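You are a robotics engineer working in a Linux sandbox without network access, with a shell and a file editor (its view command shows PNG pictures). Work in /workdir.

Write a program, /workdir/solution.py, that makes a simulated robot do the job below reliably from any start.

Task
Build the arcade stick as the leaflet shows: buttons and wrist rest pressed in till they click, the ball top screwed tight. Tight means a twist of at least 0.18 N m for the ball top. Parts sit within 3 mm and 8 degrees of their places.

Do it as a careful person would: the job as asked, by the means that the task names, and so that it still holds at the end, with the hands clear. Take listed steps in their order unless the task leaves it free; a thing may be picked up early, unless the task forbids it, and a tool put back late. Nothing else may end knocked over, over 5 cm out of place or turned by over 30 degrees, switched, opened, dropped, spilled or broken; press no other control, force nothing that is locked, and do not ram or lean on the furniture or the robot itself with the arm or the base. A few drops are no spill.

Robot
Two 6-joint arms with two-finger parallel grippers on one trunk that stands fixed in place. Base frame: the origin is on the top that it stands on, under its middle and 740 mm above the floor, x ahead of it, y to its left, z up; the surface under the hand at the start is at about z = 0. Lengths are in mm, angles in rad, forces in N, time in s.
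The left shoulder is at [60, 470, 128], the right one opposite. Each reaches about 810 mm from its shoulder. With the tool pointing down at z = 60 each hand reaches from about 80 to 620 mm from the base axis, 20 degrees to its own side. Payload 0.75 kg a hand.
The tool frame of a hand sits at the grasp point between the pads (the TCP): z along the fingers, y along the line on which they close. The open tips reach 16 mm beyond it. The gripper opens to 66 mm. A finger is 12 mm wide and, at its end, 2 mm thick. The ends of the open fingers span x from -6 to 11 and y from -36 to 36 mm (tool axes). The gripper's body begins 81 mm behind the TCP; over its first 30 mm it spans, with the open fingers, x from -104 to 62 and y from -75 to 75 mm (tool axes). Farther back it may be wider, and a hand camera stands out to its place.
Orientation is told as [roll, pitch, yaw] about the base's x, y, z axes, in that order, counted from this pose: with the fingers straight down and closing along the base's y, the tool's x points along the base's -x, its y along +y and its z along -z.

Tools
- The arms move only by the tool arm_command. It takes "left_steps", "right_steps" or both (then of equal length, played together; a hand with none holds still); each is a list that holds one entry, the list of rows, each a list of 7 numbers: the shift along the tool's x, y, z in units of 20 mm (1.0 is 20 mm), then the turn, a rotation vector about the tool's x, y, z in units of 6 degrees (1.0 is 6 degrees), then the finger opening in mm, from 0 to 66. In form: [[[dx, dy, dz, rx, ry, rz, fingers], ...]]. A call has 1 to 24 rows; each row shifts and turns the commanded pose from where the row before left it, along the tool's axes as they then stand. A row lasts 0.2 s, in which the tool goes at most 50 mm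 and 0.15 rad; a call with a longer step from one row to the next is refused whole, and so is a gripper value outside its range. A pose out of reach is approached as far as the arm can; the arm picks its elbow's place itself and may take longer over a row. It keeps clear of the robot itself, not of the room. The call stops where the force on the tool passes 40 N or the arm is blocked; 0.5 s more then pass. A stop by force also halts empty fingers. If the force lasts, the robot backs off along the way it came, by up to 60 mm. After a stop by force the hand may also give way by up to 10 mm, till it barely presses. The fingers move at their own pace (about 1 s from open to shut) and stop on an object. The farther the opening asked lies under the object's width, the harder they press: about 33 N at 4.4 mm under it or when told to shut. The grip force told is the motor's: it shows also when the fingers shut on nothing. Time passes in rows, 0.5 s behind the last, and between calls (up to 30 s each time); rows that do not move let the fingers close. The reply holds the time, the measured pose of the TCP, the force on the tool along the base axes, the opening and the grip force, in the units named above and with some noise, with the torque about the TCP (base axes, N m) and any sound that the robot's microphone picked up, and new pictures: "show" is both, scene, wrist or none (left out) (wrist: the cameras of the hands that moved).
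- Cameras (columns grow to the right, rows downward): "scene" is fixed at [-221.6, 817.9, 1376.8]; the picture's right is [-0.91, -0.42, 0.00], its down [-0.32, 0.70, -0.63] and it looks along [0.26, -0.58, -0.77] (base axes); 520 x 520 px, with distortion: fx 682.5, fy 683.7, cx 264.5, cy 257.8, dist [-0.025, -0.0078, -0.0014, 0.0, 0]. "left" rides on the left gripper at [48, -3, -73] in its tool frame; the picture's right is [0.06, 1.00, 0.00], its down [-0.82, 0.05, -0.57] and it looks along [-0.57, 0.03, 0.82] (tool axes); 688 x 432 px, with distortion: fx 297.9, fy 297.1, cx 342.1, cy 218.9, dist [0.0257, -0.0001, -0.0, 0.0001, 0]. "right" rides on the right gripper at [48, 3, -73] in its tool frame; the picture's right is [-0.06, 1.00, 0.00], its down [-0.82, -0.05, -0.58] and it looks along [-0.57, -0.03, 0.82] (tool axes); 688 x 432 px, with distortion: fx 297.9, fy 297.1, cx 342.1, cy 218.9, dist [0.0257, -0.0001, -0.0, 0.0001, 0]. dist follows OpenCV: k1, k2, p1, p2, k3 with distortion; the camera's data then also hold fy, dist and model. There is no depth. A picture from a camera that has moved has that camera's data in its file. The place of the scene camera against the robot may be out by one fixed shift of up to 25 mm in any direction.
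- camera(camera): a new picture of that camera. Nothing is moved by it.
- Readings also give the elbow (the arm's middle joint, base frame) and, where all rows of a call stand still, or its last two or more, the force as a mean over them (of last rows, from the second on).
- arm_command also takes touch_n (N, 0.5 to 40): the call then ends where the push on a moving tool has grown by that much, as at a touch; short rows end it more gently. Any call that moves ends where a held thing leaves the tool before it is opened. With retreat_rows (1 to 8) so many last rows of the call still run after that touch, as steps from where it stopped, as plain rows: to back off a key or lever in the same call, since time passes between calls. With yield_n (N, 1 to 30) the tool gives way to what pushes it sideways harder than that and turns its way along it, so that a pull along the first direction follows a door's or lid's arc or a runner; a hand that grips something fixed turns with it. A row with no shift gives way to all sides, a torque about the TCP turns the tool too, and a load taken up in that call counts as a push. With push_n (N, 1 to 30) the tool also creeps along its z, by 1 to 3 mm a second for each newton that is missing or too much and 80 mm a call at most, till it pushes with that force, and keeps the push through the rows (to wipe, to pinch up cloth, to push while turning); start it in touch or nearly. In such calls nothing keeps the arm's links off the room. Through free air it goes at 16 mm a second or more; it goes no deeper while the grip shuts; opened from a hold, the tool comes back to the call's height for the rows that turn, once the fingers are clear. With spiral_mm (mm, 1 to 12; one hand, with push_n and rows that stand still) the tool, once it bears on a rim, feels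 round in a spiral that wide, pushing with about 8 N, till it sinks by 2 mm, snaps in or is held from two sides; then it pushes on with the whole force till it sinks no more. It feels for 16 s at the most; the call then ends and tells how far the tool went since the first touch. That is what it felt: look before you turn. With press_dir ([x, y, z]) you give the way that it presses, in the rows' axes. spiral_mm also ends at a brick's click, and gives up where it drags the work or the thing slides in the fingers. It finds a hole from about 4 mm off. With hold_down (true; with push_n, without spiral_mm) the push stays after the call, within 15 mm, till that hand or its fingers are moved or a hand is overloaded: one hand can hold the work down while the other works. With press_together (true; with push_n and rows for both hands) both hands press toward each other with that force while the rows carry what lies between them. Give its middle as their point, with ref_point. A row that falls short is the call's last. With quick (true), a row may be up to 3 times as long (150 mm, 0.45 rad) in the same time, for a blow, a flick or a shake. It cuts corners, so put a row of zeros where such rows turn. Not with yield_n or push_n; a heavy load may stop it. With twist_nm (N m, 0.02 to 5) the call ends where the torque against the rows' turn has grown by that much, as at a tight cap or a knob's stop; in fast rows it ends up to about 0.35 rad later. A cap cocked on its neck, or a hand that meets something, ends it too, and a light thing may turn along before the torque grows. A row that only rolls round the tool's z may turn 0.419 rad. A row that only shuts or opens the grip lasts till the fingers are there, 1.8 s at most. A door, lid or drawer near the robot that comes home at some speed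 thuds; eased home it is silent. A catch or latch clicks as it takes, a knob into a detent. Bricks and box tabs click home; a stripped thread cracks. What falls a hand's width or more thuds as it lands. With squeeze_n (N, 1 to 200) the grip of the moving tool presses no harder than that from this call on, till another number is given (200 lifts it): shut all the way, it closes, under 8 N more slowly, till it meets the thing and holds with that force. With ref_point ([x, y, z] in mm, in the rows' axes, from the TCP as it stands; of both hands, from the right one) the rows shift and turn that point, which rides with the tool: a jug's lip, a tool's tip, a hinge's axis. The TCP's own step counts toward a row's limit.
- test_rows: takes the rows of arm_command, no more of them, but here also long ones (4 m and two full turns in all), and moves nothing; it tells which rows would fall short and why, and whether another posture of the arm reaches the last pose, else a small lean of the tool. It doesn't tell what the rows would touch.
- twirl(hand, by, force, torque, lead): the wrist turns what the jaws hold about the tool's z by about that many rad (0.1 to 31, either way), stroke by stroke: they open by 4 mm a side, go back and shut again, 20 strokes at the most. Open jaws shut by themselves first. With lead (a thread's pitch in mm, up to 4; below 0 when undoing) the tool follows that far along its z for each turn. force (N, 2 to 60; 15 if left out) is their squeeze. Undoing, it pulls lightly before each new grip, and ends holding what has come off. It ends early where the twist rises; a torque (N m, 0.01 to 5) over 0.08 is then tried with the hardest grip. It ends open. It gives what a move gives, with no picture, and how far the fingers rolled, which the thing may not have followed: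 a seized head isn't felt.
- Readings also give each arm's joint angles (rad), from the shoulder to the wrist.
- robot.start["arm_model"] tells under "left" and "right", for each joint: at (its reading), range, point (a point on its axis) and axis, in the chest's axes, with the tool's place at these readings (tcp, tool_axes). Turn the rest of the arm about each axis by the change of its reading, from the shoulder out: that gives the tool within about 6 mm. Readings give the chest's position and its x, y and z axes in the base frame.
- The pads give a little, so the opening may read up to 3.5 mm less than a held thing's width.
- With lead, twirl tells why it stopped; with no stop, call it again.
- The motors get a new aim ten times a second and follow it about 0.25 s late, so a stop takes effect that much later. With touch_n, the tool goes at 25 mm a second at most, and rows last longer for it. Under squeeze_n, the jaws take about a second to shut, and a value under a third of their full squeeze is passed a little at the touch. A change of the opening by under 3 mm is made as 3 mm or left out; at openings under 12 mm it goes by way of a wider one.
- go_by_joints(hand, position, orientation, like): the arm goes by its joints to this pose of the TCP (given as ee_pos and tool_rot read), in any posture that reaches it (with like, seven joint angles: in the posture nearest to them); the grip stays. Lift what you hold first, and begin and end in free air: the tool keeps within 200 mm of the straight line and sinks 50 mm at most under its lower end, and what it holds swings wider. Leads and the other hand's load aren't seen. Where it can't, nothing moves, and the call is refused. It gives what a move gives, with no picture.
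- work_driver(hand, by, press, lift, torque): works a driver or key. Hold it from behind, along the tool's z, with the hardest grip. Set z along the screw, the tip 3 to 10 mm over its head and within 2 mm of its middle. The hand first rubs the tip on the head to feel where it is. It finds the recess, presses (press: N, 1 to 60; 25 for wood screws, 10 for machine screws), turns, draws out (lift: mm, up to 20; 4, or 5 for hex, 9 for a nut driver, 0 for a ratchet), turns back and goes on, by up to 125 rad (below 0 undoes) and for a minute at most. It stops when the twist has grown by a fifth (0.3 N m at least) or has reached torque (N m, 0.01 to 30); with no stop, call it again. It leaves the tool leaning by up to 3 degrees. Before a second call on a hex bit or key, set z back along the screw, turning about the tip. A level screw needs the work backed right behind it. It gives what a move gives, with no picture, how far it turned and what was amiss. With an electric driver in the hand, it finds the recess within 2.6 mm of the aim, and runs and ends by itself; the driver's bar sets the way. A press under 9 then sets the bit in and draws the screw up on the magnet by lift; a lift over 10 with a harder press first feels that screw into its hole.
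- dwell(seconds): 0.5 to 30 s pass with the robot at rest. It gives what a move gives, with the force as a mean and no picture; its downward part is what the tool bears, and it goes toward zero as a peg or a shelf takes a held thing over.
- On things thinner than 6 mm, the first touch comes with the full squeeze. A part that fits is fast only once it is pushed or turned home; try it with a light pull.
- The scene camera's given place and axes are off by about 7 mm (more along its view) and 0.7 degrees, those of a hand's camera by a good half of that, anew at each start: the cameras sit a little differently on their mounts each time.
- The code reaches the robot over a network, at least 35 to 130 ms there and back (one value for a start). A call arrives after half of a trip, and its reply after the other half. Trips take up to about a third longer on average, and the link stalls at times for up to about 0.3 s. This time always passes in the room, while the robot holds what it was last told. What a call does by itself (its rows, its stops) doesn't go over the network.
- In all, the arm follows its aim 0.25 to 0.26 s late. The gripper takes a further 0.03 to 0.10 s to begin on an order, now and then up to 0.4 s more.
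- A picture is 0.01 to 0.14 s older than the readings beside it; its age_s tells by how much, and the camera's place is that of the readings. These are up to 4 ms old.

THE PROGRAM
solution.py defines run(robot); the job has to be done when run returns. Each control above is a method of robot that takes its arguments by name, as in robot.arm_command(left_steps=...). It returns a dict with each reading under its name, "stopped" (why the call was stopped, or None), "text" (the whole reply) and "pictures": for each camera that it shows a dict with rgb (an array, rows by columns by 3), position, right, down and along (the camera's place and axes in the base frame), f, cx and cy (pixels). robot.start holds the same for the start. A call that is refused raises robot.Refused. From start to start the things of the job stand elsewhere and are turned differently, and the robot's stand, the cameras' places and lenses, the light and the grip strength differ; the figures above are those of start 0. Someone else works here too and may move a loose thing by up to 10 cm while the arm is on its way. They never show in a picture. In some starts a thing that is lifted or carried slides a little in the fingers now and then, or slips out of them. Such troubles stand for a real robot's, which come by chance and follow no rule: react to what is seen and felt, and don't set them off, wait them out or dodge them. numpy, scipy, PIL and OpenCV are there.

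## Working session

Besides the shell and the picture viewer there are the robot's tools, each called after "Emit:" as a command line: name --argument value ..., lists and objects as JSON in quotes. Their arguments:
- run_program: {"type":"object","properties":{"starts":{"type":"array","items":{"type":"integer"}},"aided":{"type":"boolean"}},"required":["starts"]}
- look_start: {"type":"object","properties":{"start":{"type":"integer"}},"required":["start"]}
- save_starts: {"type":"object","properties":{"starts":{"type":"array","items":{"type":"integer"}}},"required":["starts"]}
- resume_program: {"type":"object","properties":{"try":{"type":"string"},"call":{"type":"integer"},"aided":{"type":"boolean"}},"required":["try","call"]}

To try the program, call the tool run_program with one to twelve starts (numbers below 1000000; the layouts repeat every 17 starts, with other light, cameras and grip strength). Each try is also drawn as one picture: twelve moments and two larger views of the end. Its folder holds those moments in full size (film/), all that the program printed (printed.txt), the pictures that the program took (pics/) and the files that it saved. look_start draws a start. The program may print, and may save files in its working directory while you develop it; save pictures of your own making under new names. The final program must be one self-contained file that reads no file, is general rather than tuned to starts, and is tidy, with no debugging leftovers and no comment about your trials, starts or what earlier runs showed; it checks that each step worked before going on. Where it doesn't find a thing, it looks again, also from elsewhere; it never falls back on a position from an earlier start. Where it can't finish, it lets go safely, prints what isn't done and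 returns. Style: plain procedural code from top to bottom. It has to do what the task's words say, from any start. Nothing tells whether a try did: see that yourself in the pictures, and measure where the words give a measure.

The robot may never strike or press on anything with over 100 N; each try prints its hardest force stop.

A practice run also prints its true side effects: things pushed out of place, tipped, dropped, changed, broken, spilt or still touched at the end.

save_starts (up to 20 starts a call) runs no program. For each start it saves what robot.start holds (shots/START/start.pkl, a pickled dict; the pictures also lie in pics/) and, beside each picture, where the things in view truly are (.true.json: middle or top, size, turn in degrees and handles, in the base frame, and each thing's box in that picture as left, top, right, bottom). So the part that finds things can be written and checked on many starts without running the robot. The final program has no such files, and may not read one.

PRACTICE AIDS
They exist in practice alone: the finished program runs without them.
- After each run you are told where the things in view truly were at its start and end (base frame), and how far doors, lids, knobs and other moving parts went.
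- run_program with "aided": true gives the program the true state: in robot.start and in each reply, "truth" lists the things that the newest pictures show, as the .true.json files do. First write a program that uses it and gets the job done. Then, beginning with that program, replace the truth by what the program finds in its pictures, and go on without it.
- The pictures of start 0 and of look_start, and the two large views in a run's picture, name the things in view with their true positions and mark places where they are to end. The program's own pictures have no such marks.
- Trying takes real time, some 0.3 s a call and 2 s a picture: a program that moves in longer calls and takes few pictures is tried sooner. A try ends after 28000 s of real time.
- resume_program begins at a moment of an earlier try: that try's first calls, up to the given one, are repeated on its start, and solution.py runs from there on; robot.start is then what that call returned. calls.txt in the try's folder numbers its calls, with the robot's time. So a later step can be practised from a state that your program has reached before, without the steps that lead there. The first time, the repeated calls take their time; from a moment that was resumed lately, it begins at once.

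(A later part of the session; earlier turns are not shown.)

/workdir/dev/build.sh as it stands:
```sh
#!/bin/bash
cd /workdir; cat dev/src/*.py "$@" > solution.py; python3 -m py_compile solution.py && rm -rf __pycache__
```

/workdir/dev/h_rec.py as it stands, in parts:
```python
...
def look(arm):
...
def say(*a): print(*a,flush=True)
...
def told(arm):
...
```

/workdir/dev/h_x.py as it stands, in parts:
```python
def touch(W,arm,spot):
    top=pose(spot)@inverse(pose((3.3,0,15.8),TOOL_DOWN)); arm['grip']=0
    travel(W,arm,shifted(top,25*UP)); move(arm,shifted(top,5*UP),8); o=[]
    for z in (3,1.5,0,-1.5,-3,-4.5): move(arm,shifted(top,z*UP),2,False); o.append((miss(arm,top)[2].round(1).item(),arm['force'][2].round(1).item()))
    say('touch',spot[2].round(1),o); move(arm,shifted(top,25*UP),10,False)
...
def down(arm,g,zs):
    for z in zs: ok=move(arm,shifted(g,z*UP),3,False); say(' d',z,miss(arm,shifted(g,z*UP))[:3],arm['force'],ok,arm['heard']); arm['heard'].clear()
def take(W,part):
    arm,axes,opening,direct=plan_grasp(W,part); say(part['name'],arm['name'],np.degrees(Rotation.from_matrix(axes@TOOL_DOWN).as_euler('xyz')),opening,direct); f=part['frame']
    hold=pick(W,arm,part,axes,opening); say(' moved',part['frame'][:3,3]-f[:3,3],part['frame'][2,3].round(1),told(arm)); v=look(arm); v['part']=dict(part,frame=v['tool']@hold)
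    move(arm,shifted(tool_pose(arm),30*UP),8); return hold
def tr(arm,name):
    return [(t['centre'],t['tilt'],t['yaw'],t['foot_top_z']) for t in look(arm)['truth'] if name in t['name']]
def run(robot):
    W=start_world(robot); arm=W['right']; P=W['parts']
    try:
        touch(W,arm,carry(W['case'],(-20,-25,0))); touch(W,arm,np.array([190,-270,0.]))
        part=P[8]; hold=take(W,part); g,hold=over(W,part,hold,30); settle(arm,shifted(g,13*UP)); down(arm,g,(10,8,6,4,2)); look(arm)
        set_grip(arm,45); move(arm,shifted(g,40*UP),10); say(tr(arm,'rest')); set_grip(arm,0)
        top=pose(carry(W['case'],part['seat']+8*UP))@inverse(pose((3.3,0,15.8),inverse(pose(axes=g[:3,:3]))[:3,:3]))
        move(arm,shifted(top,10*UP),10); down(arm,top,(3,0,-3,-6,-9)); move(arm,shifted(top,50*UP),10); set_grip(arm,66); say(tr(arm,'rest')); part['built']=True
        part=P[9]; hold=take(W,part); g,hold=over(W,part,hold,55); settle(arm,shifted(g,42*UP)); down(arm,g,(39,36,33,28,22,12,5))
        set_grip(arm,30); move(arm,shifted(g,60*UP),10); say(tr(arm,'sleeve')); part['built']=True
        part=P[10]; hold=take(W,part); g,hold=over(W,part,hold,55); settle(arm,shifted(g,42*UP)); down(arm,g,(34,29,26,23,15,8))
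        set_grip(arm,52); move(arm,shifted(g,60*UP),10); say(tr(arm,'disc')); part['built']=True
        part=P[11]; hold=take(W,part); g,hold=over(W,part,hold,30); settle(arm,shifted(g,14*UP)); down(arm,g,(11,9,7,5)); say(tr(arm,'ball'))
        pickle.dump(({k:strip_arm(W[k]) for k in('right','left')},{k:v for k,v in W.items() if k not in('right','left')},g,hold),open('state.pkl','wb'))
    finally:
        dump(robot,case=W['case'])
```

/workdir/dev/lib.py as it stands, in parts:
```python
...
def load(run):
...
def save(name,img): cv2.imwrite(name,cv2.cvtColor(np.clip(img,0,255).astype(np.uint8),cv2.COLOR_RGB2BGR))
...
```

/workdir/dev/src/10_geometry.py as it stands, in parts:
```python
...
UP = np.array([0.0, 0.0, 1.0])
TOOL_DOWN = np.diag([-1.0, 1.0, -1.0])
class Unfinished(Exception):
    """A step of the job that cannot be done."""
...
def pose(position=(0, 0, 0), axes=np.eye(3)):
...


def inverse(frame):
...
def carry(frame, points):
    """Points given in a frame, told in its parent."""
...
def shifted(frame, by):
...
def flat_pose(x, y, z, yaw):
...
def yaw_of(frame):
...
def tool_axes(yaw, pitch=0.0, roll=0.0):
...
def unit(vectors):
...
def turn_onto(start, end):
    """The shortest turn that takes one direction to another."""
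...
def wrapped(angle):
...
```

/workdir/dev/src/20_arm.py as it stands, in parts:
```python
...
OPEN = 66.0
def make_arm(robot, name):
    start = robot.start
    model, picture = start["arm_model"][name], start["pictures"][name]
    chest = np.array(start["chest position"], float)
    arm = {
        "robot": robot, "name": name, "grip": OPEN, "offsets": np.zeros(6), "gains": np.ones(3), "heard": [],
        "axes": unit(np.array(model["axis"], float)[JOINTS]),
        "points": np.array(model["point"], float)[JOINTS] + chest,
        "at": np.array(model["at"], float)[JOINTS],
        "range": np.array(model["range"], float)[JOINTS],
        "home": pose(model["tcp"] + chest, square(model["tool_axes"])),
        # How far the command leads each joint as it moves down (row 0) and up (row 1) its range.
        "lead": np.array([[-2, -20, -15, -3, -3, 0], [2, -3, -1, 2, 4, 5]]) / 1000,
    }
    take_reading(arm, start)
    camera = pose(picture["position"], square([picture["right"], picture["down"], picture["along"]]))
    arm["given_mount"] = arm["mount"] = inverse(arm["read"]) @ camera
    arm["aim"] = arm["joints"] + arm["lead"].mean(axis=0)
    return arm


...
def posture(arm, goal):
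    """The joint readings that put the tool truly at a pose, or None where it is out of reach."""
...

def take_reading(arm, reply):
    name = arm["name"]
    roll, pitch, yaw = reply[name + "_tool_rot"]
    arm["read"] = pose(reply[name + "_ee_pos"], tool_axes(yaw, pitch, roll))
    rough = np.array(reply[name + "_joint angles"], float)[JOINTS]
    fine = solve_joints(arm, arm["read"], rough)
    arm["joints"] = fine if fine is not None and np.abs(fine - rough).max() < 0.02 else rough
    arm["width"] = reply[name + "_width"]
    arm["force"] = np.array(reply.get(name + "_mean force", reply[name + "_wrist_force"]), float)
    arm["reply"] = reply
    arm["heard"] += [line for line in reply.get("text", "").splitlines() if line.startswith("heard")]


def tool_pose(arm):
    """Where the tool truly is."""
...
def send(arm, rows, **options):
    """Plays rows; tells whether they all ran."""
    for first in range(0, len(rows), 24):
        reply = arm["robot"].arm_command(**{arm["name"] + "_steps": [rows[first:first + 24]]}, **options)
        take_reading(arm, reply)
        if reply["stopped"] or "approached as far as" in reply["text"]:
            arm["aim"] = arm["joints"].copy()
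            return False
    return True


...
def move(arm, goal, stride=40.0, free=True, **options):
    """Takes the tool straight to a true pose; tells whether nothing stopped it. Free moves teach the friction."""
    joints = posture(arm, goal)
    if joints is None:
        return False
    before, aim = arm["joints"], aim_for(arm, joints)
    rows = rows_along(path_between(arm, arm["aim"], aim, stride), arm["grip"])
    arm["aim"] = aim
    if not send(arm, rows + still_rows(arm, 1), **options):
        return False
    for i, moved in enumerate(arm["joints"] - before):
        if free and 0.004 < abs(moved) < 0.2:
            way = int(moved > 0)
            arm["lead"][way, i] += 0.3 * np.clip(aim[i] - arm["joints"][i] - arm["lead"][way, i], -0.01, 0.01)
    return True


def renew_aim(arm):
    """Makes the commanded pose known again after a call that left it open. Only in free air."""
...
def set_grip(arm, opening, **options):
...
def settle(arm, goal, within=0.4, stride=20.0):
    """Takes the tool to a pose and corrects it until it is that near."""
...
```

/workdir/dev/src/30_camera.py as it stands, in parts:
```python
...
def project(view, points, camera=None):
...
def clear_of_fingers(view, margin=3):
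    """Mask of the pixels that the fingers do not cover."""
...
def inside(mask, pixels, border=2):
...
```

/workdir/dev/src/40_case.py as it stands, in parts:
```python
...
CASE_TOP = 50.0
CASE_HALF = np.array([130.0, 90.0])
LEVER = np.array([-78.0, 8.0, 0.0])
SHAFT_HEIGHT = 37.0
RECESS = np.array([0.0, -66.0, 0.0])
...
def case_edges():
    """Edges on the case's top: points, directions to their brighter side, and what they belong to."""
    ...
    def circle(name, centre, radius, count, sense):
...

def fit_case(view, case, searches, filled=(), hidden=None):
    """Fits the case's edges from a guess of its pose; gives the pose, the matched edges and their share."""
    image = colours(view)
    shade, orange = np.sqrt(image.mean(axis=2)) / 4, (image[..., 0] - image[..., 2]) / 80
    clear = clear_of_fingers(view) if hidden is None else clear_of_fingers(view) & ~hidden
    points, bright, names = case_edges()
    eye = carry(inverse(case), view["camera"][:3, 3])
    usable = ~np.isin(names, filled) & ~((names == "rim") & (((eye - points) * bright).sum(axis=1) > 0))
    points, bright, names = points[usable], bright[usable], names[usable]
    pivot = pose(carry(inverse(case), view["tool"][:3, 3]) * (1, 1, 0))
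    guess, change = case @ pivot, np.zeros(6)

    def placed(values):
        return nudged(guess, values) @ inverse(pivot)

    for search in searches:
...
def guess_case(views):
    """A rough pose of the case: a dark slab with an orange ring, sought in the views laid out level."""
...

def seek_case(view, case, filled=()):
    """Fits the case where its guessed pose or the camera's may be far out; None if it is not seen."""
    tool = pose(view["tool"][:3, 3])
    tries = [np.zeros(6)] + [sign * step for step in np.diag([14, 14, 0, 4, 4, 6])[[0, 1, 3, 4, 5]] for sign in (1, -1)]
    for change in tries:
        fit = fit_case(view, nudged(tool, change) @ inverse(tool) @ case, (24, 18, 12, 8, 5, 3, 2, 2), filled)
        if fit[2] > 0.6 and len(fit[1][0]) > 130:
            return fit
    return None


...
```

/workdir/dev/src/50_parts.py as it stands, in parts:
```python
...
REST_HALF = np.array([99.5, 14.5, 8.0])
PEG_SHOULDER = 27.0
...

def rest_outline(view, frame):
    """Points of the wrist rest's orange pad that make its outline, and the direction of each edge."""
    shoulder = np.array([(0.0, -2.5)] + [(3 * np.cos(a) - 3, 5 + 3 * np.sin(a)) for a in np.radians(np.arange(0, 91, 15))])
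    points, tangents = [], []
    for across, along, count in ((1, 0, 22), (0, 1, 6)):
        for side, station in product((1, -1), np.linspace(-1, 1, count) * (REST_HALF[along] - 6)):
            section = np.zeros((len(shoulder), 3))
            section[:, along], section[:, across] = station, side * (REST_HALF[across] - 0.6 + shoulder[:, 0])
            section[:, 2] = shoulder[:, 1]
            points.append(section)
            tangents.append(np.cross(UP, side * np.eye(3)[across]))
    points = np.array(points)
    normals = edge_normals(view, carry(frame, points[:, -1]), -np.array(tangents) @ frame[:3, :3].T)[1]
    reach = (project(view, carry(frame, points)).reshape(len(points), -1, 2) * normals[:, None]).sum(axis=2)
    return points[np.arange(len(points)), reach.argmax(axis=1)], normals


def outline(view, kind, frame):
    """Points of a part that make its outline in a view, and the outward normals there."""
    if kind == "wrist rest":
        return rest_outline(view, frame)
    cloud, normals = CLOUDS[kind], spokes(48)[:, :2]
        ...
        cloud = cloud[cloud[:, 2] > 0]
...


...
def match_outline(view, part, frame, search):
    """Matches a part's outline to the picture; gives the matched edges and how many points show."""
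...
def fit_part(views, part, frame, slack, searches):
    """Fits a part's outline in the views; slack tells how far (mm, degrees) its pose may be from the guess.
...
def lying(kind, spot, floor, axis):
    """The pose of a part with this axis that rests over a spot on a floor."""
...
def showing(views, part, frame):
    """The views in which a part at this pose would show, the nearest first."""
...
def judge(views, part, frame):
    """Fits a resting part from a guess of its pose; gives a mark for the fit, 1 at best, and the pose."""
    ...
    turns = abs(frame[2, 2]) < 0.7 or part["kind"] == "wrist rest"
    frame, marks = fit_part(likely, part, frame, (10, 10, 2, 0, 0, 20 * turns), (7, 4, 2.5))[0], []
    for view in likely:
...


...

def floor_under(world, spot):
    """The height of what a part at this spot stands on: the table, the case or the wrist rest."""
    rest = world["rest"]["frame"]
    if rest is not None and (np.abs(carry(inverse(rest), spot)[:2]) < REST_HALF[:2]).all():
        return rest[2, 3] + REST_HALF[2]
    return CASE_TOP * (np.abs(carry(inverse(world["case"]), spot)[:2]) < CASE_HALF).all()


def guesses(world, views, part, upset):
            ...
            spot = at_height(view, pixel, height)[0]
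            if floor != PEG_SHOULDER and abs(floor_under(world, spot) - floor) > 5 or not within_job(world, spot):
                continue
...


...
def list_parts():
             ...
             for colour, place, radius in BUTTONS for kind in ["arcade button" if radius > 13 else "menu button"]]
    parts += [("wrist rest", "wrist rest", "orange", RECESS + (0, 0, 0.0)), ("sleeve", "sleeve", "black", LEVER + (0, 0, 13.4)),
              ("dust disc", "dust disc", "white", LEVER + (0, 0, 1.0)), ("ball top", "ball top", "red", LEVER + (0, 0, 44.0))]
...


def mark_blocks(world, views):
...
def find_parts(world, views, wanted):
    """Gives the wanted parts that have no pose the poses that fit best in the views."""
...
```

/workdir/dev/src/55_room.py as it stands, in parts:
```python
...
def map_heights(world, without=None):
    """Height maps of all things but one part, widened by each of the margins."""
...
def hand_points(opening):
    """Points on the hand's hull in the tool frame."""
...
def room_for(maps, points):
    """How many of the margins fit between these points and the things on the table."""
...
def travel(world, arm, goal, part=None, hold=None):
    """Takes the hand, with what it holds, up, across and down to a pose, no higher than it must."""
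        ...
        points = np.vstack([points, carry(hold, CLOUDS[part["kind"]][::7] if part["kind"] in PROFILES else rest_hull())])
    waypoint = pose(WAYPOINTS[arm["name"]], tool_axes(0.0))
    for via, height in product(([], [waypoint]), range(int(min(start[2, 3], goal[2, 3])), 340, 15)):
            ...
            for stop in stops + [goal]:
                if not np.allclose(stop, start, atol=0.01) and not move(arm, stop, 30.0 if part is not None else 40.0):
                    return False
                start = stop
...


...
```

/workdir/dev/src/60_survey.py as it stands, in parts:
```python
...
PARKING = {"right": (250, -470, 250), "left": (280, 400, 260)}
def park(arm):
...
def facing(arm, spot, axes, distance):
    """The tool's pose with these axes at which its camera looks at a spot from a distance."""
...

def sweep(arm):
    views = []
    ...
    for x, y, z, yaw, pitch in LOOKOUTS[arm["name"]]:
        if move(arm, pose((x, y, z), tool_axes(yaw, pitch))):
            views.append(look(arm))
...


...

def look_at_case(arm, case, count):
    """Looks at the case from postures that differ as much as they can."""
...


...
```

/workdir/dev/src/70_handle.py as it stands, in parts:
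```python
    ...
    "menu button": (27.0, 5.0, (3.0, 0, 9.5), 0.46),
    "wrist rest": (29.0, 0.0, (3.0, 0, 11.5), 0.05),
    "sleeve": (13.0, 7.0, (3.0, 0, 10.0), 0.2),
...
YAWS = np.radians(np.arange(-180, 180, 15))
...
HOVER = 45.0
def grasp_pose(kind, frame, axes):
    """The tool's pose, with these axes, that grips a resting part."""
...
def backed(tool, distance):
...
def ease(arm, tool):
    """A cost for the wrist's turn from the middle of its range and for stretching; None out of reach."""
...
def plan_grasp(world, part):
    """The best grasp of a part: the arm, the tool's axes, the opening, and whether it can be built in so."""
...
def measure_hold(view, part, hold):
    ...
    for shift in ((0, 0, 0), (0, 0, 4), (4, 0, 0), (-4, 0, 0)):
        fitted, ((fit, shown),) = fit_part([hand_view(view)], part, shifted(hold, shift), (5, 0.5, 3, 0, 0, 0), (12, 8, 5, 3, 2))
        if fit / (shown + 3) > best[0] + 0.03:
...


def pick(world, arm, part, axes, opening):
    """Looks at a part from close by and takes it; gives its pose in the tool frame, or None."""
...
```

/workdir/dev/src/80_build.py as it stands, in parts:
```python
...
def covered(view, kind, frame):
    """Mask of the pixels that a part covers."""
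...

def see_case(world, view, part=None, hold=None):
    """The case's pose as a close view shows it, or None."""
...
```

Emit:
run_program --starts '[1]' --aided true

```text
start 1: the program crashed; ended at 117 s after 68 calls; force stops 9, the hardest at 61 N; side effects: none; picture: runs/015_start1/film.png
truly, at the start (base frame, mm): arcade stick case middle [267.0, -155.0, 44.0], turned -89.0 degrees; lever sleeve middle [319.0, -327.0, 13.0], turned 133.0 degrees; dust disc middle [294.0, -390.0, 28.0], turned -62.0 degrees; arcade button middle [128.0, 25.0, 12.0], turned 14.0 degrees; arcade button middle [416.0, 53.0, 12.0], turned -150.0 degrees; arcade button middle [369.0, 115.0, 12.0], turned 174.0 degrees; arcade button middle [203.0, 22.0, 12.0], turned 77.0 degrees; arcade button middle [307.0, 172.0, 12.0], turned 129.0 degrees; arcade button middle [272.0, 44.0, 12.0], turned 30.0 degrees; menu button middle [148.0, 138.0, 12.0], turned -100.0 degrees; menu button middle [470.0, 142.0, 12.0], turned -42.0 degrees; wrist rest middle [439.0, -151.0, 8.0], turned -103.0 degrees; ball top middle [449.0, -297.0, 16.0], turned -145.0 degrees; solid state drive middle [325.0, 232.0, 54.0], turned -90.0 degrees; solid state drive middle [325.0, 275.0, 54.0], turned -90.0 degrees; peg holder middle [294.0, -390.0, 17.0], turned -62.0 degrees
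truly, at the end (base frame, mm): arcade stick case middle [267.0, -155.0, 44.0], turned -89.0 degrees; lever sleeve middle [319.0, -327.0, 13.0], turned 133.0 degrees; dust disc middle [294.0, -390.0, 28.0], turned -62.0 degrees; arcade button middle [128.0, 25.0, 12.0], turned 14.0 degrees; arcade button middle [416.0, 53.0, 12.0], turned -150.0 degrees; arcade button middle [369.0, 115.0, 12.0], turned 174.0 degrees; arcade button middle [203.0, 22.0, 12.0], turned 77.0 degrees; arcade button middle [307.0, 172.0, 12.0], turned 129.0 degrees; arcade button middle [272.0, 44.0, 12.0], turned 30.0 degrees; menu button middle [148.0, 138.0, 12.0], turned -100.0 degrees; menu button middle [470.0, 142.0, 12.0], turned -42.0 degrees; wrist rest middle [412.0, -95.0, 8.0], turned -105.0 degrees; ball top middle [449.0, -297.0, 16.0], turned -145.0 degrees; leaflet middle [595.0, -176.0, 133.0], turned -91.0 degrees; memory bar middle [285.0, 405.0, 31.0], turned -90.0 degrees; memory bar middle [285.0, 365.0, 31.0], turned -90.0 degrees
touch 50.0 [(2.9, 1.6), (0.6, 2.3), (0.3, 9.6), (0.3, 13.5), (0.3, 19.1), (0.3, 28.7)]
touch 0.0 [(50.4, 0.8), (50.3, 1.5), (50.3, -0.2), (50.3, 3.5), (50.4, 0.2), (50.5, 3.5)]
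wrist rest right [ 0.   0.  76.9] 49.0 True
 moved [0. 0. 0.] 8.2 F[1.  0.8 1.4] w0.0 stops so far: 9, the hardest at 61 N
Traceback (most recent call last):
  File "solution.py", line 1301, in run
    part=P[8]; hold=take(W,part); g,hold=over(W,part,hold,30); settle(arm,shifted(g,13*UP)); down(arm,g,(10,8,6,4,2)); look(arm)
                                         ~~~~^^^^^^^^^^^^^^^^
  File "solution.py", line 1284, in over
    arm=W['right']; tool=seat_options(W,part,hold)[0]; tool=shifted(tool,-RELEASE[part['kind']]*UP)
                         ~~~~~~~~~~~~~~~~~~~~~~~~~^^^
IndexError: list index out of range
```

```bash
cd /workdir && python3 - <<'E'
s=open('dev/src/20_arm.py').read()
s=s.replace('''            arm["aim"] = arm["joints"].copy()
            return False''','''            arm["aim"], arm["adrift"] = arm["joints"].copy(), True
            return False''')
s=s.replace('''        if free and 0.004 < abs(moved) < 0.2:''','''        if free and not arm["adrift"] and 0.004 < abs(moved) < 0.2:''')
s=s.replace('''        return
    arm["aim"] = aim
''','''        return
    arm["aim"], arm["adrift"] = aim, False
''')
s=s.replace('''"heard": [],''','''"heard": [], "adrift": True,
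       ''')
s+='''

def withdraw(arm, by):
    """Moves the hand off what it may touch, and makes its commanded pose known again."""
    for share in (1.0, 0.6, 0.3):
        if posture(arm, shifted(tool_pose(arm), share * by)) is not None:
            move(arm, shifted(tool_pose(arm), share * by), 8.0, False)
            break
    if arm["adrift"]:
        renew_aim(arm)
'''
open('dev/src/20_arm.py','w').write(s)

s=open('dev/src/55_room.py').read()
s=s.replace('''    waypoint = pose(''','''    if room_for(maps[:1], carry(goal, points)) == 0:
        return False
    waypoint = pose(''')
s=s.replace('''not move(arm, stop, 30.0 if part is not None else 40.0):
                    return False''','''not move(arm, stop, 20.0 if stop is goal else 35.0):
                    withdraw(arm, 30 * UP)
                    return False''')
open('dev/src/55_room.py','w').write(s)

s=open('dev/src/70_handle.py').read()
a=s.index('def pick(')
s=s[:a]+'''def see_part(world, view, part):
    """A resting part's pose as a close view shows it, or None where it is not about where it was."""
    mark_blocks(world, [view])
    turns = abs(part["frame"][2, 2]) < 0.7 or part["kind"] == "wrist rest"
    frame = fit_part([view], part, part["frame"], (10, 10, 0.5, 0, 0, 10 * turns), (24, 16, 10, 6))[0]
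    mark, frame = judge([view], part, frame)
    return frame if mark > 0.55 else None


def pick(world, arm, part, axes, opening):
    """Looks at a part from close by and takes it; gives its pose in the tool frame, or None."""
    kind = part["kind"]
    arm["grip"] = OPEN
    if not travel(world, arm, backed(grasp_pose(kind, part["frame"], axes), HOVER)):
        return None
    frame = see_part(world, look(arm), part)
    if frame is None or np.linalg.norm((frame - part["frame"])[:3, 3]) > 9:
        part["last seen"], part["frame"] = part["frame"][:3, 3], frame
        return None
    if abs(axes[:, 1] @ frame[:3, 0 if kind == "wrist rest" else 2]) > 1e-3:
        way = frame[:3, 0 if kind == "wrist rest" else 2]
        axes = turn_onto(axes[:, 1], unit(np.cross(UP, way)) * np.sign(np.cross(UP, way) @ axes[:, 1])) @ axes
    part["frame"], arm["grip"] = frame, opening
    tool = grasp_pose(kind, frame, axes)
    if not (move(arm, backed(tool, 30), 8) and move(arm, backed(tool, 7), 5, touch_n=12) and move(arm, tool, 4, False)):
        withdraw(arm, HOVER * -axes[:, 2])
        return None
    set_grip(arm, 0)
    hold = inverse(tool_pose(arm)) @ frame
    hold[1, 3] = 0
    return hold
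'''
open('dev/src/70_handle.py','w').write(s)

s=open('dev/src/60_survey.py').read()
s+='''def look_down_at(world, arm, spot, count):
    """Views of a spot from above, with the hand turned another way for each."""
    options, views, yaws = [], [], []
    for yaw, pitch, distance in product(YAWS[::2], (0.5, 0.25, 0.0, -0.3), (230, 300)):
        goal = facing(arm, spot, tool_axes(yaw, pitch), distance)
        cost = ease(arm, goal)
        if cost is not None:
            options.append((cost + 6 * (0.5 - pitch), yaw, goal))
    maps = map_heights(world)
    for _, yaw, goal in sorted(options, key=lambda option: option[0]):
        if (len(views) < count and all(abs(wrapped(yaw - other)) > 0.9 for other in yaws)
                and room_for(maps[-1:], carry(goal, hand_points(OPEN)) - 15 * UP) and travel(world, arm, goal)):
            yaws.append(yaw)
            views.append(look(arm))
    return views


def follow_case(world, views):
    """Keeps track of the case in views that should show it; tells whether one of them did."""
    views = [view for view in views if inside(clear_of_fingers(view), project(view, carry(world["case"], case_edges()[0]))).mean() > 0.4]
    for anew in (False, True):
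        guess = guess_case(views) if anew and views else world["case"]
        for view in views:
            fit = seek_case(view, guess, built_cover(world, view, guess))
            if fit is not None:
                if np.abs(carry(fit[0], BOX_CORNERS) - carry(world["case"], BOX_CORNERS))[:, :2].max() > 5:
                    world["case"] = flat_pose(fit[0][0, 3], fit[0][1, 3], CASE_TOP, yaw_of(fit[0]))
                return True
    return False


def make_way(world, arm):
    """Parks the other arm."""
    other = world["left"] if arm is world["right"] else world["right"]
    goal = pose(PARKING[other["name"]], tool_axes(0.0))
    if np.linalg.norm((tool_pose(other) - goal)[:3, 3]) > 20 and not travel(world, other, goal):
        park(other)


def search(world, part):
    """Looks for a part round where it was last seen, then all over the table and from other places."""
    spot = part.get("last seen")
    if spot is not None:
        arm = world["right"] if spot[1] < 60 - 0.35 * spot[0] else world["left"]
        make_way(world, arm)
        arm["grip"] = OPEN
        views = look_down_at(world, arm, spot, 2)
        follow_case(world, views)
        find_parts(world, views, [part])
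    for variation in (0.0, 1.0, -1.0):
        if part["frame"] is not None:
            return
        views = []
        for arm in (world["left"], world["right"]):
            make_way(world, arm)
            arm["grip"] = OPEN
            views += sweep(arm, variation)
        follow_case(world, views)
        loose = [other for other in world["parts"] if not other["built"]]
        for other in loose:
            other["frame"] = None
        find_parts(world, views, loose)
    if part["frame"] is None:
        raise Unfinished(f"the {part['name']} was not found")


'''
s=s.replace('''def sweep(arm):''','''def sweep(arm, variation=0.0):''')
s=s.replace('''pose((x, y, z), tool_axes(yaw, pitch))):''','''pose((x + 30 * variation, y - 25 * variation, z - 30 * abs(variation)), tool_axes(yaw + 0.7 * variation, pitch))):''')
open('dev/src/60_survey.py','w').write(s)

s=open('dev/src/40_case.py').read()
s=s.replace('def fit_case(view, case, searches, filled=(), hidden=None):','def fit_case(view, case, searches, hidden=None):')
s=s.replace('''    usable = ~np.isin(names, filled) & ~((names''','''    usable = ~((names''')
s=s.replace('def seek_case(view, case, filled=()):','def seek_case(view, case, hidden=None):')
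s=s.replace('(24, 18, 12, 8, 5, 3, 2, 2), filled)','(24, 18, 12, 8, 5, 3, 2, 2), hidden)')
s=s.replace('''CASE_HALF = np.array([130.0, 90.0])
''','''CASE_HALF = np.array([130.0, 90.0])
BOX_CORNERS = np.array([(-1, -1, 0), (1, -1, 0), (1, 1, 0), (-1, 1, 0)]) * np.r_[CASE_HALF, 0]
''')
open('dev/src/40_case.py','w').write(s)

s=open('dev/src/80_build.py').read()
a=s.index('def see_case')
s=s[:a]+'''def built_cover(world, view, case):
    """Mask of the pixels that the fingers and the parts built in so far cover."""
    return np.any([covered(view, part["kind"], case @ pose(part["seat"])) for part in world["parts"] if part["built"]]
                  + [~clear_of_fingers(view)], axis=0)


def see_case(world, view, part=None, hold=None):
    """The case's pose as a close view shows it, or None."""
    hidden = built_cover(world, view, world["case"])
    if part is not None:
        hidden |= covered(view, part["kind"], view["tool"] @ hold)
    case, edges, share = fit_case(view, world["case"], (12, 8, 5, 3, 2, 2), hidden)
    return case if share > 0.55 and len(edges[0]) > 50 else None
'''
open('dev/src/80_build.py','w').write(s)

s=open('dev/h_x.py').read()
s=s.replace("np.array([190,-270,0.])","np.array([140,-200,0.])")
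a=s.index('def take'); b=s.index('def tr(')
s=s[:a]+'''def take(W,part):
    for _ in range(4):
        if part['frame'] is None: say('search'); search(W,part)
        arm,axes,opening,direct=plan_grasp(W,part); say(part['name'],arm['name'],np.degrees(Rotation.from_matrix(axes@TOOL_DOWN).as_euler('xyz')),opening,direct); f=part['frame']
        make_way(W,arm); hold=pick(W,arm,part,axes,opening)
        if hold is not None: break
    say(' moved',part['frame'][:3,3]-f[:3,3],part['frame'][2,3].round(1),told(arm)); v=look(arm); v['part']=dict(part,frame=v['tool']@hold)
    move(arm,shifted(tool_pose(arm),30*UP),8); return hold
'''+s[b:]
s=s.replace("    travel(W,arm,shifted(top,25*UP)); move","    if not travel(W,arm,shifted(top,25*UP)): return\n    move")
open('dev/h_x.py','w').write(s)
E
dev/build.sh dev/h_rec.py dev/h_x.py
```

```text
(no output)
```

Emit:
run_program --starts '[1]' --aided true

```text
start 1: the program crashed; ended at 113 s after 68 calls; force stops 0; side effects: arcade rest is still touched; picture: runs/016_start1/film.png
truly, at the start (base frame, mm): arcade stick case middle [267.0, -155.0, 44.0], turned -89.0 degrees; lever sleeve middle [319.0, -327.0, 13.0], turned 133.0 degrees; dust disc middle [294.0, -390.0, 28.0], turned -62.0 degrees; arcade button middle [128.0, 25.0, 12.0], turned 14.0 degrees; arcade button middle [416.0, 53.0, 12.0], turned -150.0 degrees; arcade button middle [369.0, 115.0, 12.0], turned 174.0 degrees; arcade button middle [203.0, 22.0, 12.0], turned 77.0 degrees; arcade button middle [307.0, 172.0, 12.0], turned 129.0 degrees; arcade button middle [272.0, 44.0, 12.0], turned 30.0 degrees; menu button middle [148.0, 138.0, 12.0], turned -100.0 degrees; menu button middle [470.0, 142.0, 12.0], turned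 -42.0 degrees; wrist rest middle [439.0, -151.0, 8.0], turned -103.0 degrees; ball top middle [449.0, -297.0, 16.0], turned -145.0 degrees; solid state drive middle [325.0, 232.0, 54.0], turned -90.0 degrees; solid state drive middle [325.0, 275.0, 54.0], turned -90.0 degrees; peg holder middle [294.0, -390.0, 17.0], turned -62.0 degrees
truly, at the end (base frame, mm): arcade stick case middle [267.0, -155.0, 44.0], turned -89.0 degrees; lever sleeve middle [319.0, -327.0, 13.0], turned 133.0 degrees; dust disc middle [294.0, -390.0, 28.0], turned -62.0 degrees; arcade button middle [128.0, 25.0, 12.0], turned 14.0 degrees; arcade button middle [416.0, 53.0, 12.0], turned -150.0 degrees; arcade button middle [369.0, 115.0, 12.0], turned 174.0 degrees; arcade button middle [203.0, 22.0, 12.0], turned 77.0 degrees; arcade button middle [307.0, 172.0, 12.0], turned 129.0 degrees; arcade button middle [272.0, 44.0, 12.0], turned 30.0 degrees; menu button middle [148.0, 138.0, 12.0], turned -100.0 degrees; menu button middle [470.0, 142.0, 12.0], turned -42.0 degrees; wrist rest middle [436.0, -153.0, 26.0], turned -103.0 degrees; ball top middle [449.0, -297.0, 16.0], turned -145.0 degrees; leaflet middle [595.0, -176.0, 133.0], turned -91.0 degrees; memory bar middle [285.0, 405.0, 31.0], turned -90.0 degrees; memory bar middle [285.0, 365.0, 31.0], turned -90.0 degrees
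touch 50.0 [(2.3, 1.7), (1.6, 2.2), (0.4, 12.4), (0.4, 15.0), (0.4, 20.8), (0.4, 29.9)]
touch 0.0 [(2.3, 2.5), (0.7, -0.8), (0.8, -0.3), (0.1, 16.9), (-0.0, 24.5), (-0.0, 29.5)]
wrist rest right [ 0.   0.  76.9] 49.0 True
 moved [-0.4 -1.6  1.9] 9.9 F[1.3 1.1 4.3] w26.6 
Traceback (most recent call last):
  File "solution.py", line 1406, in run
    part=P[8]; hold=take(W,part); g,hold=over(W,part,hold,30); settle(arm,shifted(g,13*UP)); down(arm,g,(10,8,6,4,2)); look(arm)
                                         ~~~~^^^^^^^^^^^^^^^^
  File "solution.py", line 1385, in over
    arm=W['right']; tool=seat_options(W,part,hold)[0]; tool=shifted(tool,-RELEASE[part['kind']]*UP)
                         ~~~~~~~~~~~~~~~~~~~~~~~~~^^^
IndexError: list index out of range
```

```bash
cd /workdir
cat > /tmp/a.py <<'E'
exec(open('/workdir/dev/lib.py').read())
L=load('016_start1'); V=L['views']; v=V[-1]; p=v['part']; ims=[]
for w in V[-2:]:
    im=w['picture']['rgb'].copy(); (pt,f,n),sh=match_outline(w,p,p['frame'],4); px=project(w,carry(p['frame'],outline(w,p['kind'],p['frame'])[0]))
    im=cv2.resize(im,None,fx=2,fy=2,interpolation=cv2.INTER_CUBIC)
    for q in px: cv2.circle(im,tuple(np.round(2*q+.5).astype(int).tolist()),2,(255,255,255),-1)
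    ims.append(im[:,400:960])
a=cv2.imread('/tmp/c17.png')[200:330,180:310,::-1]; b=cv2.imread('/tmp/c18.png')[200:330,290:420,::-1]
ims.append(np.vstack([cv2.resize(x,(432,432),interpolation=cv2.INTER_CUBIC) for x in (a,b)]))
save('/tmp/m.png',np.hstack(ims)*1.2)
E
python3 /tmp/a.py
```

```text
(no output)
```

View /tmp/m.png

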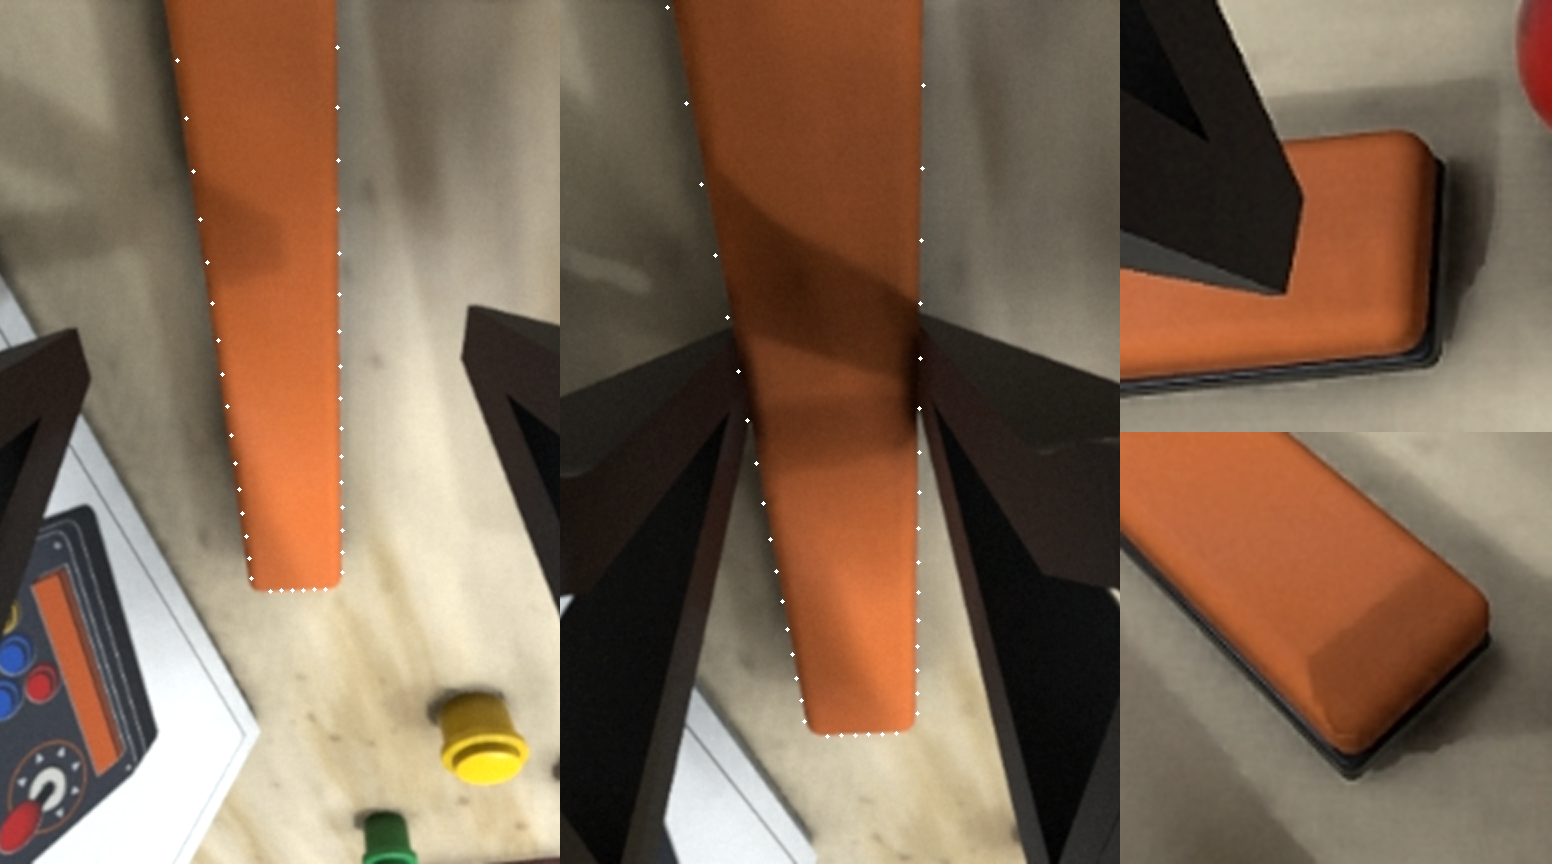

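```bash
cd /workdir && cat > /tmp/a.py <<'E'
src=open('/workdir/dev/lib.py').read()
exec(src)
code=open('/workdir/dev/src/50_parts.py').read(); code=code[code.index('def rest_outline'):code.index('def outline')]
L=load('016_start1'); V=L['views']; p=V[-1]['part']; S=[v for v in V if v['by'] in('sweep','look_at_case') and v['arm']['name']=='right']
np.set_printoptions(precision=2)
for r,iw,il in product((2,3,4),(0.3,0.6),(0.3,1.0)):
    exec(code.replace('(3 * np.cos(a) - 3, 5 + 3 * np.sin(a))',f'({r} * np.cos(a) - {r}, 8-{r} + {r} * np.sin(a))').replace('- 0.6',f'- ({il},{iw})[across]').replace('(0.0, -2.5)','(0.0, 0.5)'))
    fr=p['frame'].copy(); fr[2,3]=8
    o=[fit_part([v],p,fr,(10,10,5,0,0,5),(6,4,2,2))[0][:3,3] for v in V[-2:]]
    f,c=fit_part(showing(S,p,fr),p,fr,(10,10,.1,0,0,5),(6,4,2,2))
    print(r,iw,il,*[x-f[:3,3] for x in o],c.sum(0))
E
python3 /tmp/a.py
```

```text
2 0.3 0.3 [ 0.21 -1.01  0.38] [ 1.44  5.76 -3.17] [165 166]
2 0.3 1.0 [ 0.42 -0.2   0.49] [ 1.7   6.8  -3.23] [162 167]
2 0.6 0.3 [-0.47 -3.6   2.65] [ 0.63  2.57 -1.39] [166 168]
2 0.6 1.0 [-0.24 -2.68  2.66] [ 0.84  3.49 -1.38] [162 168]
3 0.3 0.3 [ 0.01 -1.25  1.2 ] [ 1.14  5.11 -2.36] [167 167]
3 0.3 1.0 [ 0.22 -0.32  1.29] [ 1.34  6.   -2.28] [161 168]
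3 0.6 0.3 [-0.68 -3.85  3.47] [ 0.32  1.87 -0.54] [165 168]
3 0.6 1.0 [-0.46 -2.88  3.53] [ 0.52  2.83 -0.5 ] [160 169]
4 0.3 0.3 [-0.14 -1.24  2.03] [ 0.79  4.35 -1.33] [161 168]
4 0.3 1.0 [ 0.08 -0.25  2.12] [ 1.11  5.72 -1.49] [162 169]
4 0.6 0.3 [-0.81 -3.8   4.28] [0.01 1.3  0.38] [157 169]
4 0.6 1.0 [-0.61 -2.86  4.4 ] [0.26 2.34 0.41] [158 170]
```

```bash
cd /workdir && python3 - <<'E'
s=open('dev/src/50_parts.py').read()
s=s.replace('[(0.0, -2.5)] + [(3 * np.cos(a) - 3, 5 + 3 * np.sin(a))','[(0.0, 0.5)] + [(2.5 * np.cos(a) - 2.5, 5.5 + 2.5 * np.sin(a))').replace('REST_HALF[across] - 0.6 +','REST_HALF[across] - (0.8, 0.4)[across] +')
s=s.replace('(10, 10, 2, 0, 0, 20 * turns), (7, 4, 2.5))[0], []','(10, 10, 0.2 if part["kind"] == "wrist rest" else 1.5, 0, 0, 20 * turns), (7, 4, 2.5))[0], []')
s=s.replace('RECESS + (0, 0, 0.0))','RECESS + (0, 0, 2.0))')
open('dev/src/50_parts.py','w').write(s)
s=open('dev/src/70_handle.py').read()
s=s.replace('"wrist rest": (29.0, 0.0, (3.0, 0, 11.5), 0.05)','"wrist rest": (29.0, 2.0, (3.0, 0, 11.5), 0.05)')
s=s.replace('(5, 0.5, 3, 0, 0, 0), (12','(5, 0.5, 0.1, 0, 0, 1) if part["kind"] == "wrist rest" else (5, 0.5, 3, 0, 0, 0), (12')
s=s.replace('''    frame = fit_part([view], part, part["frame"], (10, 10, 0.5, 0, 0, 10 * turns), (24, 16, 10, 6))[0]
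''','''    frame = lying(part["kind"], part["frame"][:3, 3], floor_under(world, part["frame"][:3, 3], part), part["frame"][:3, 2])
    frame[:3, :3] = part["frame"][:3, :3]
    frame = fit_part([view], part, frame, (10, 10, 0, 0, 0, 10 * turns), (24, 16, 10, 6))[0]
''')
open('dev/src/70_handle.py','w').write(s)
s=open('dev/src/50_parts.py').read()
s=s.replace('''def floor_under(world, spot):
    """The height of what a part at this spot stands on: the table, the case or the wrist rest."""
    rest = world["rest"]["frame"]
    if rest is not None and (np.abs(carry(inverse(rest), spot)[:2]) < REST_HALF[:2]).all():
        return rest[2, 3] + REST_HALF[2]
''','''def floor_under(world, spot, part):
    """The height of what a part at this spot stands on: the table, the case, the wrist rest or a peg."""
    rest = world["rest"]["frame"]
    if part["kind"] == "dust disc" and abs(spot[2] - PEG_SHOULDER) < 8:
        return PEG_SHOULDER
    if part["kind"] != "wrist rest" and rest is not None and (np.abs(carry(inverse(rest), spot)[:2]) < REST_HALF[:2]).all():
        return rest[2, 3] + REST_HALF[2]
''')
s=s.replace('if floor != PEG_SHOULDER and abs(floor_under(world, spot) - floor) > 5 or','if abs(floor_under(world, spot, part) - floor) > 5 or')
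open('dev/src/50_parts.py','w').write(s)
s=open('dev/h_x.py').read()
s=s.replace("        touch(W,arm,carry(W['case'],(-20,-25,0))); touch(W,arm,np.array([140,-200,0.]))\n","")
s=s.replace("settle(arm,shifted(g,13*UP)); down(arm,g,(10,8,6,4,2))","settle(arm,shifted(g,10*UP)); down(arm,g,(7,5,3,1.5))")
s=s.replace("part['built']=True","part['built']=True; part['frame']=None")
open('dev/h_x.py','w').write(s)
E
dev/build.sh dev/h_rec.py dev/h_x.py
```

```text
(no output)
```

Emit:
run_program --starts '[1]' --aided true

```text
start 1: the program crashed; ended at 144 s after 91 calls; force stops 0; side effects: none; picture: runs/017_start1/film.png
truly, at the start (base frame, mm): arcade stick case middle [267.0, -155.0, 44.0], turned -89.0 degrees; lever sleeve middle [319.0, -327.0, 13.0], turned 133.0 degrees; dust disc middle [294.0, -390.0, 28.0], turned -62.0 degrees; arcade button middle [128.0, 25.0, 12.0], turned 14.0 degrees; arcade button middle [416.0, 53.0, 12.0], turned -150.0 degrees; arcade button middle [369.0, 115.0, 12.0], turned 174.0 degrees; arcade button middle [203.0, 22.0, 12.0], turned 77.0 degrees; arcade button middle [307.0, 172.0, 12.0], turned 129.0 degrees; arcade button middle [272.0, 44.0, 12.0], turned 30.0 degrees; menu button middle [148.0, 138.0, 12.0], turned -100.0 degrees; menu button middle [470.0, 142.0, 12.0], turned -42.0 degrees; wrist rest middle [439.0, -151.0, 8.0], turned -103.0 degrees; ball top middle [449.0, -297.0, 16.0], turned -145.0 degrees; solid state drive middle [325.0, 232.0, 54.0], turned -90.0 degrees; solid state drive middle [325.0, 275.0, 54.0], turned -90.0 degrees; peg holder middle [294.0, -390.0, 17.0], turned -62.0 degrees
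truly, at the end (base frame, mm): arcade stick case middle [267.0, -155.0, 44.0], turned -89.0 degrees; lever sleeve middle [319.0, -327.0, 13.0], turned 133.0 degrees; dust disc middle [294.0, -390.0, 28.0], turned -62.0 degrees; arcade button middle [128.0, 25.0, 12.0], turned 14.0 degrees; arcade button middle [416.0, 53.0, 12.0], turned -150.0 degrees; arcade button middle [369.0, 115.0, 12.0], turned 174.0 degrees; arcade button middle [203.0, 22.0, 12.0], turned 77.0 degrees; arcade button middle [307.0, 172.0, 12.0], turned 129.0 degrees; arcade button middle [272.0, 44.0, 12.0], turned 30.0 degrees; menu button middle [148.0, 138.0, 12.0], turned -100.0 degrees; menu button middle [470.0, 142.0, 12.0], turned -42.0 degrees; wrist rest middle [201.0, -165.0, 56.0], turned -89.0 degrees; ball top middle [449.0, -297.0, 16.0], turned -145.0 degrees; peg holder middle [294.0, -390.0, 17.0], turned -62.0 degrees; memory bar middle [285.0, 405.0, 31.0], turned -90.0 degrees; memory bar middle [285.0, 365.0, 31.0], turned -90.0 degrees
wrist rest right [ 0.   0.  76.8] 49.0 True
 moved [0.5 0.4 0. ] 8.0 F[-0.7 -0.6  1.7] w26.6 
 travel True
 hold [ 3.2  0.  11.3] [-4.4  0.  15.3]
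 case [ 0.4  0.5 -0.3] [ 0.1 -0.2 -0.1]
 d 7 [-0.2 -1.1  0.1] [0.9 0.7 0.3] True []
 d 5 [ 0.7  0.4 -0.3] [-0.4 -0.6 -0.2] True []
 d 3 [-0.8  0.6 -0.2] [ 0.1 -1.5  0.9] True []
 d 1.5 [-0.7  0.6  0. ] [0.9 1.  4.7] True []
[([202.0, -164.0, 56.0], 1, -89.0, [46.0, 66.0])]
 d 3 [0.5 0.2 1.5] [0.1 0.5 1.3] True []
 d 0 [0.4 0.3 4.1] [-1.3 -2.2 16.7] True []
 d -3 [0.4 0.3 7.1] [-0.5 -0.9 20.4] True []
 d -6 [ 0.5  0.4 10.1] [-1.3 -2.3 27.5] True []
 d -9 [ 0.5  0.4 13.2] [-1.4 -2.4 34.9] True []
[([201.0, -165.0, 56.0], 1, -89.0, [46.0, 66.0])]
sleeve right [ 0.  0. 90.] 33.0 True
search
sleeve right [ 0.  0. 90.] 33.0 True
search
sleeve right [ 0.  0. 90.] 33.0 True
search
sleeve right [ 0.  0. 90.] 33.0 True
Traceback (most recent call last):
  File "solution.py", line 1413, in run
    part=P[9]; hold=take(W,part); g,hold=over(W,part,hold,55); settle(arm,shifted(g,42*UP)); down(arm,g,(39,36,33,28,22,12,5))
                    ~~~~^^^^^^^^
  File "solution.py", line 1402, in take
    say(' moved',part['frame'][:3,3]-f[:3,3],part['frame'][2,3].round(1),told(arm)); v=look(arm); v['part']=dict(part,frame=v['tool']@hold)
                 ~~~~~~~~~~~~~^^^^^^
TypeError: 'NoneType' object is not subscriptable
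```

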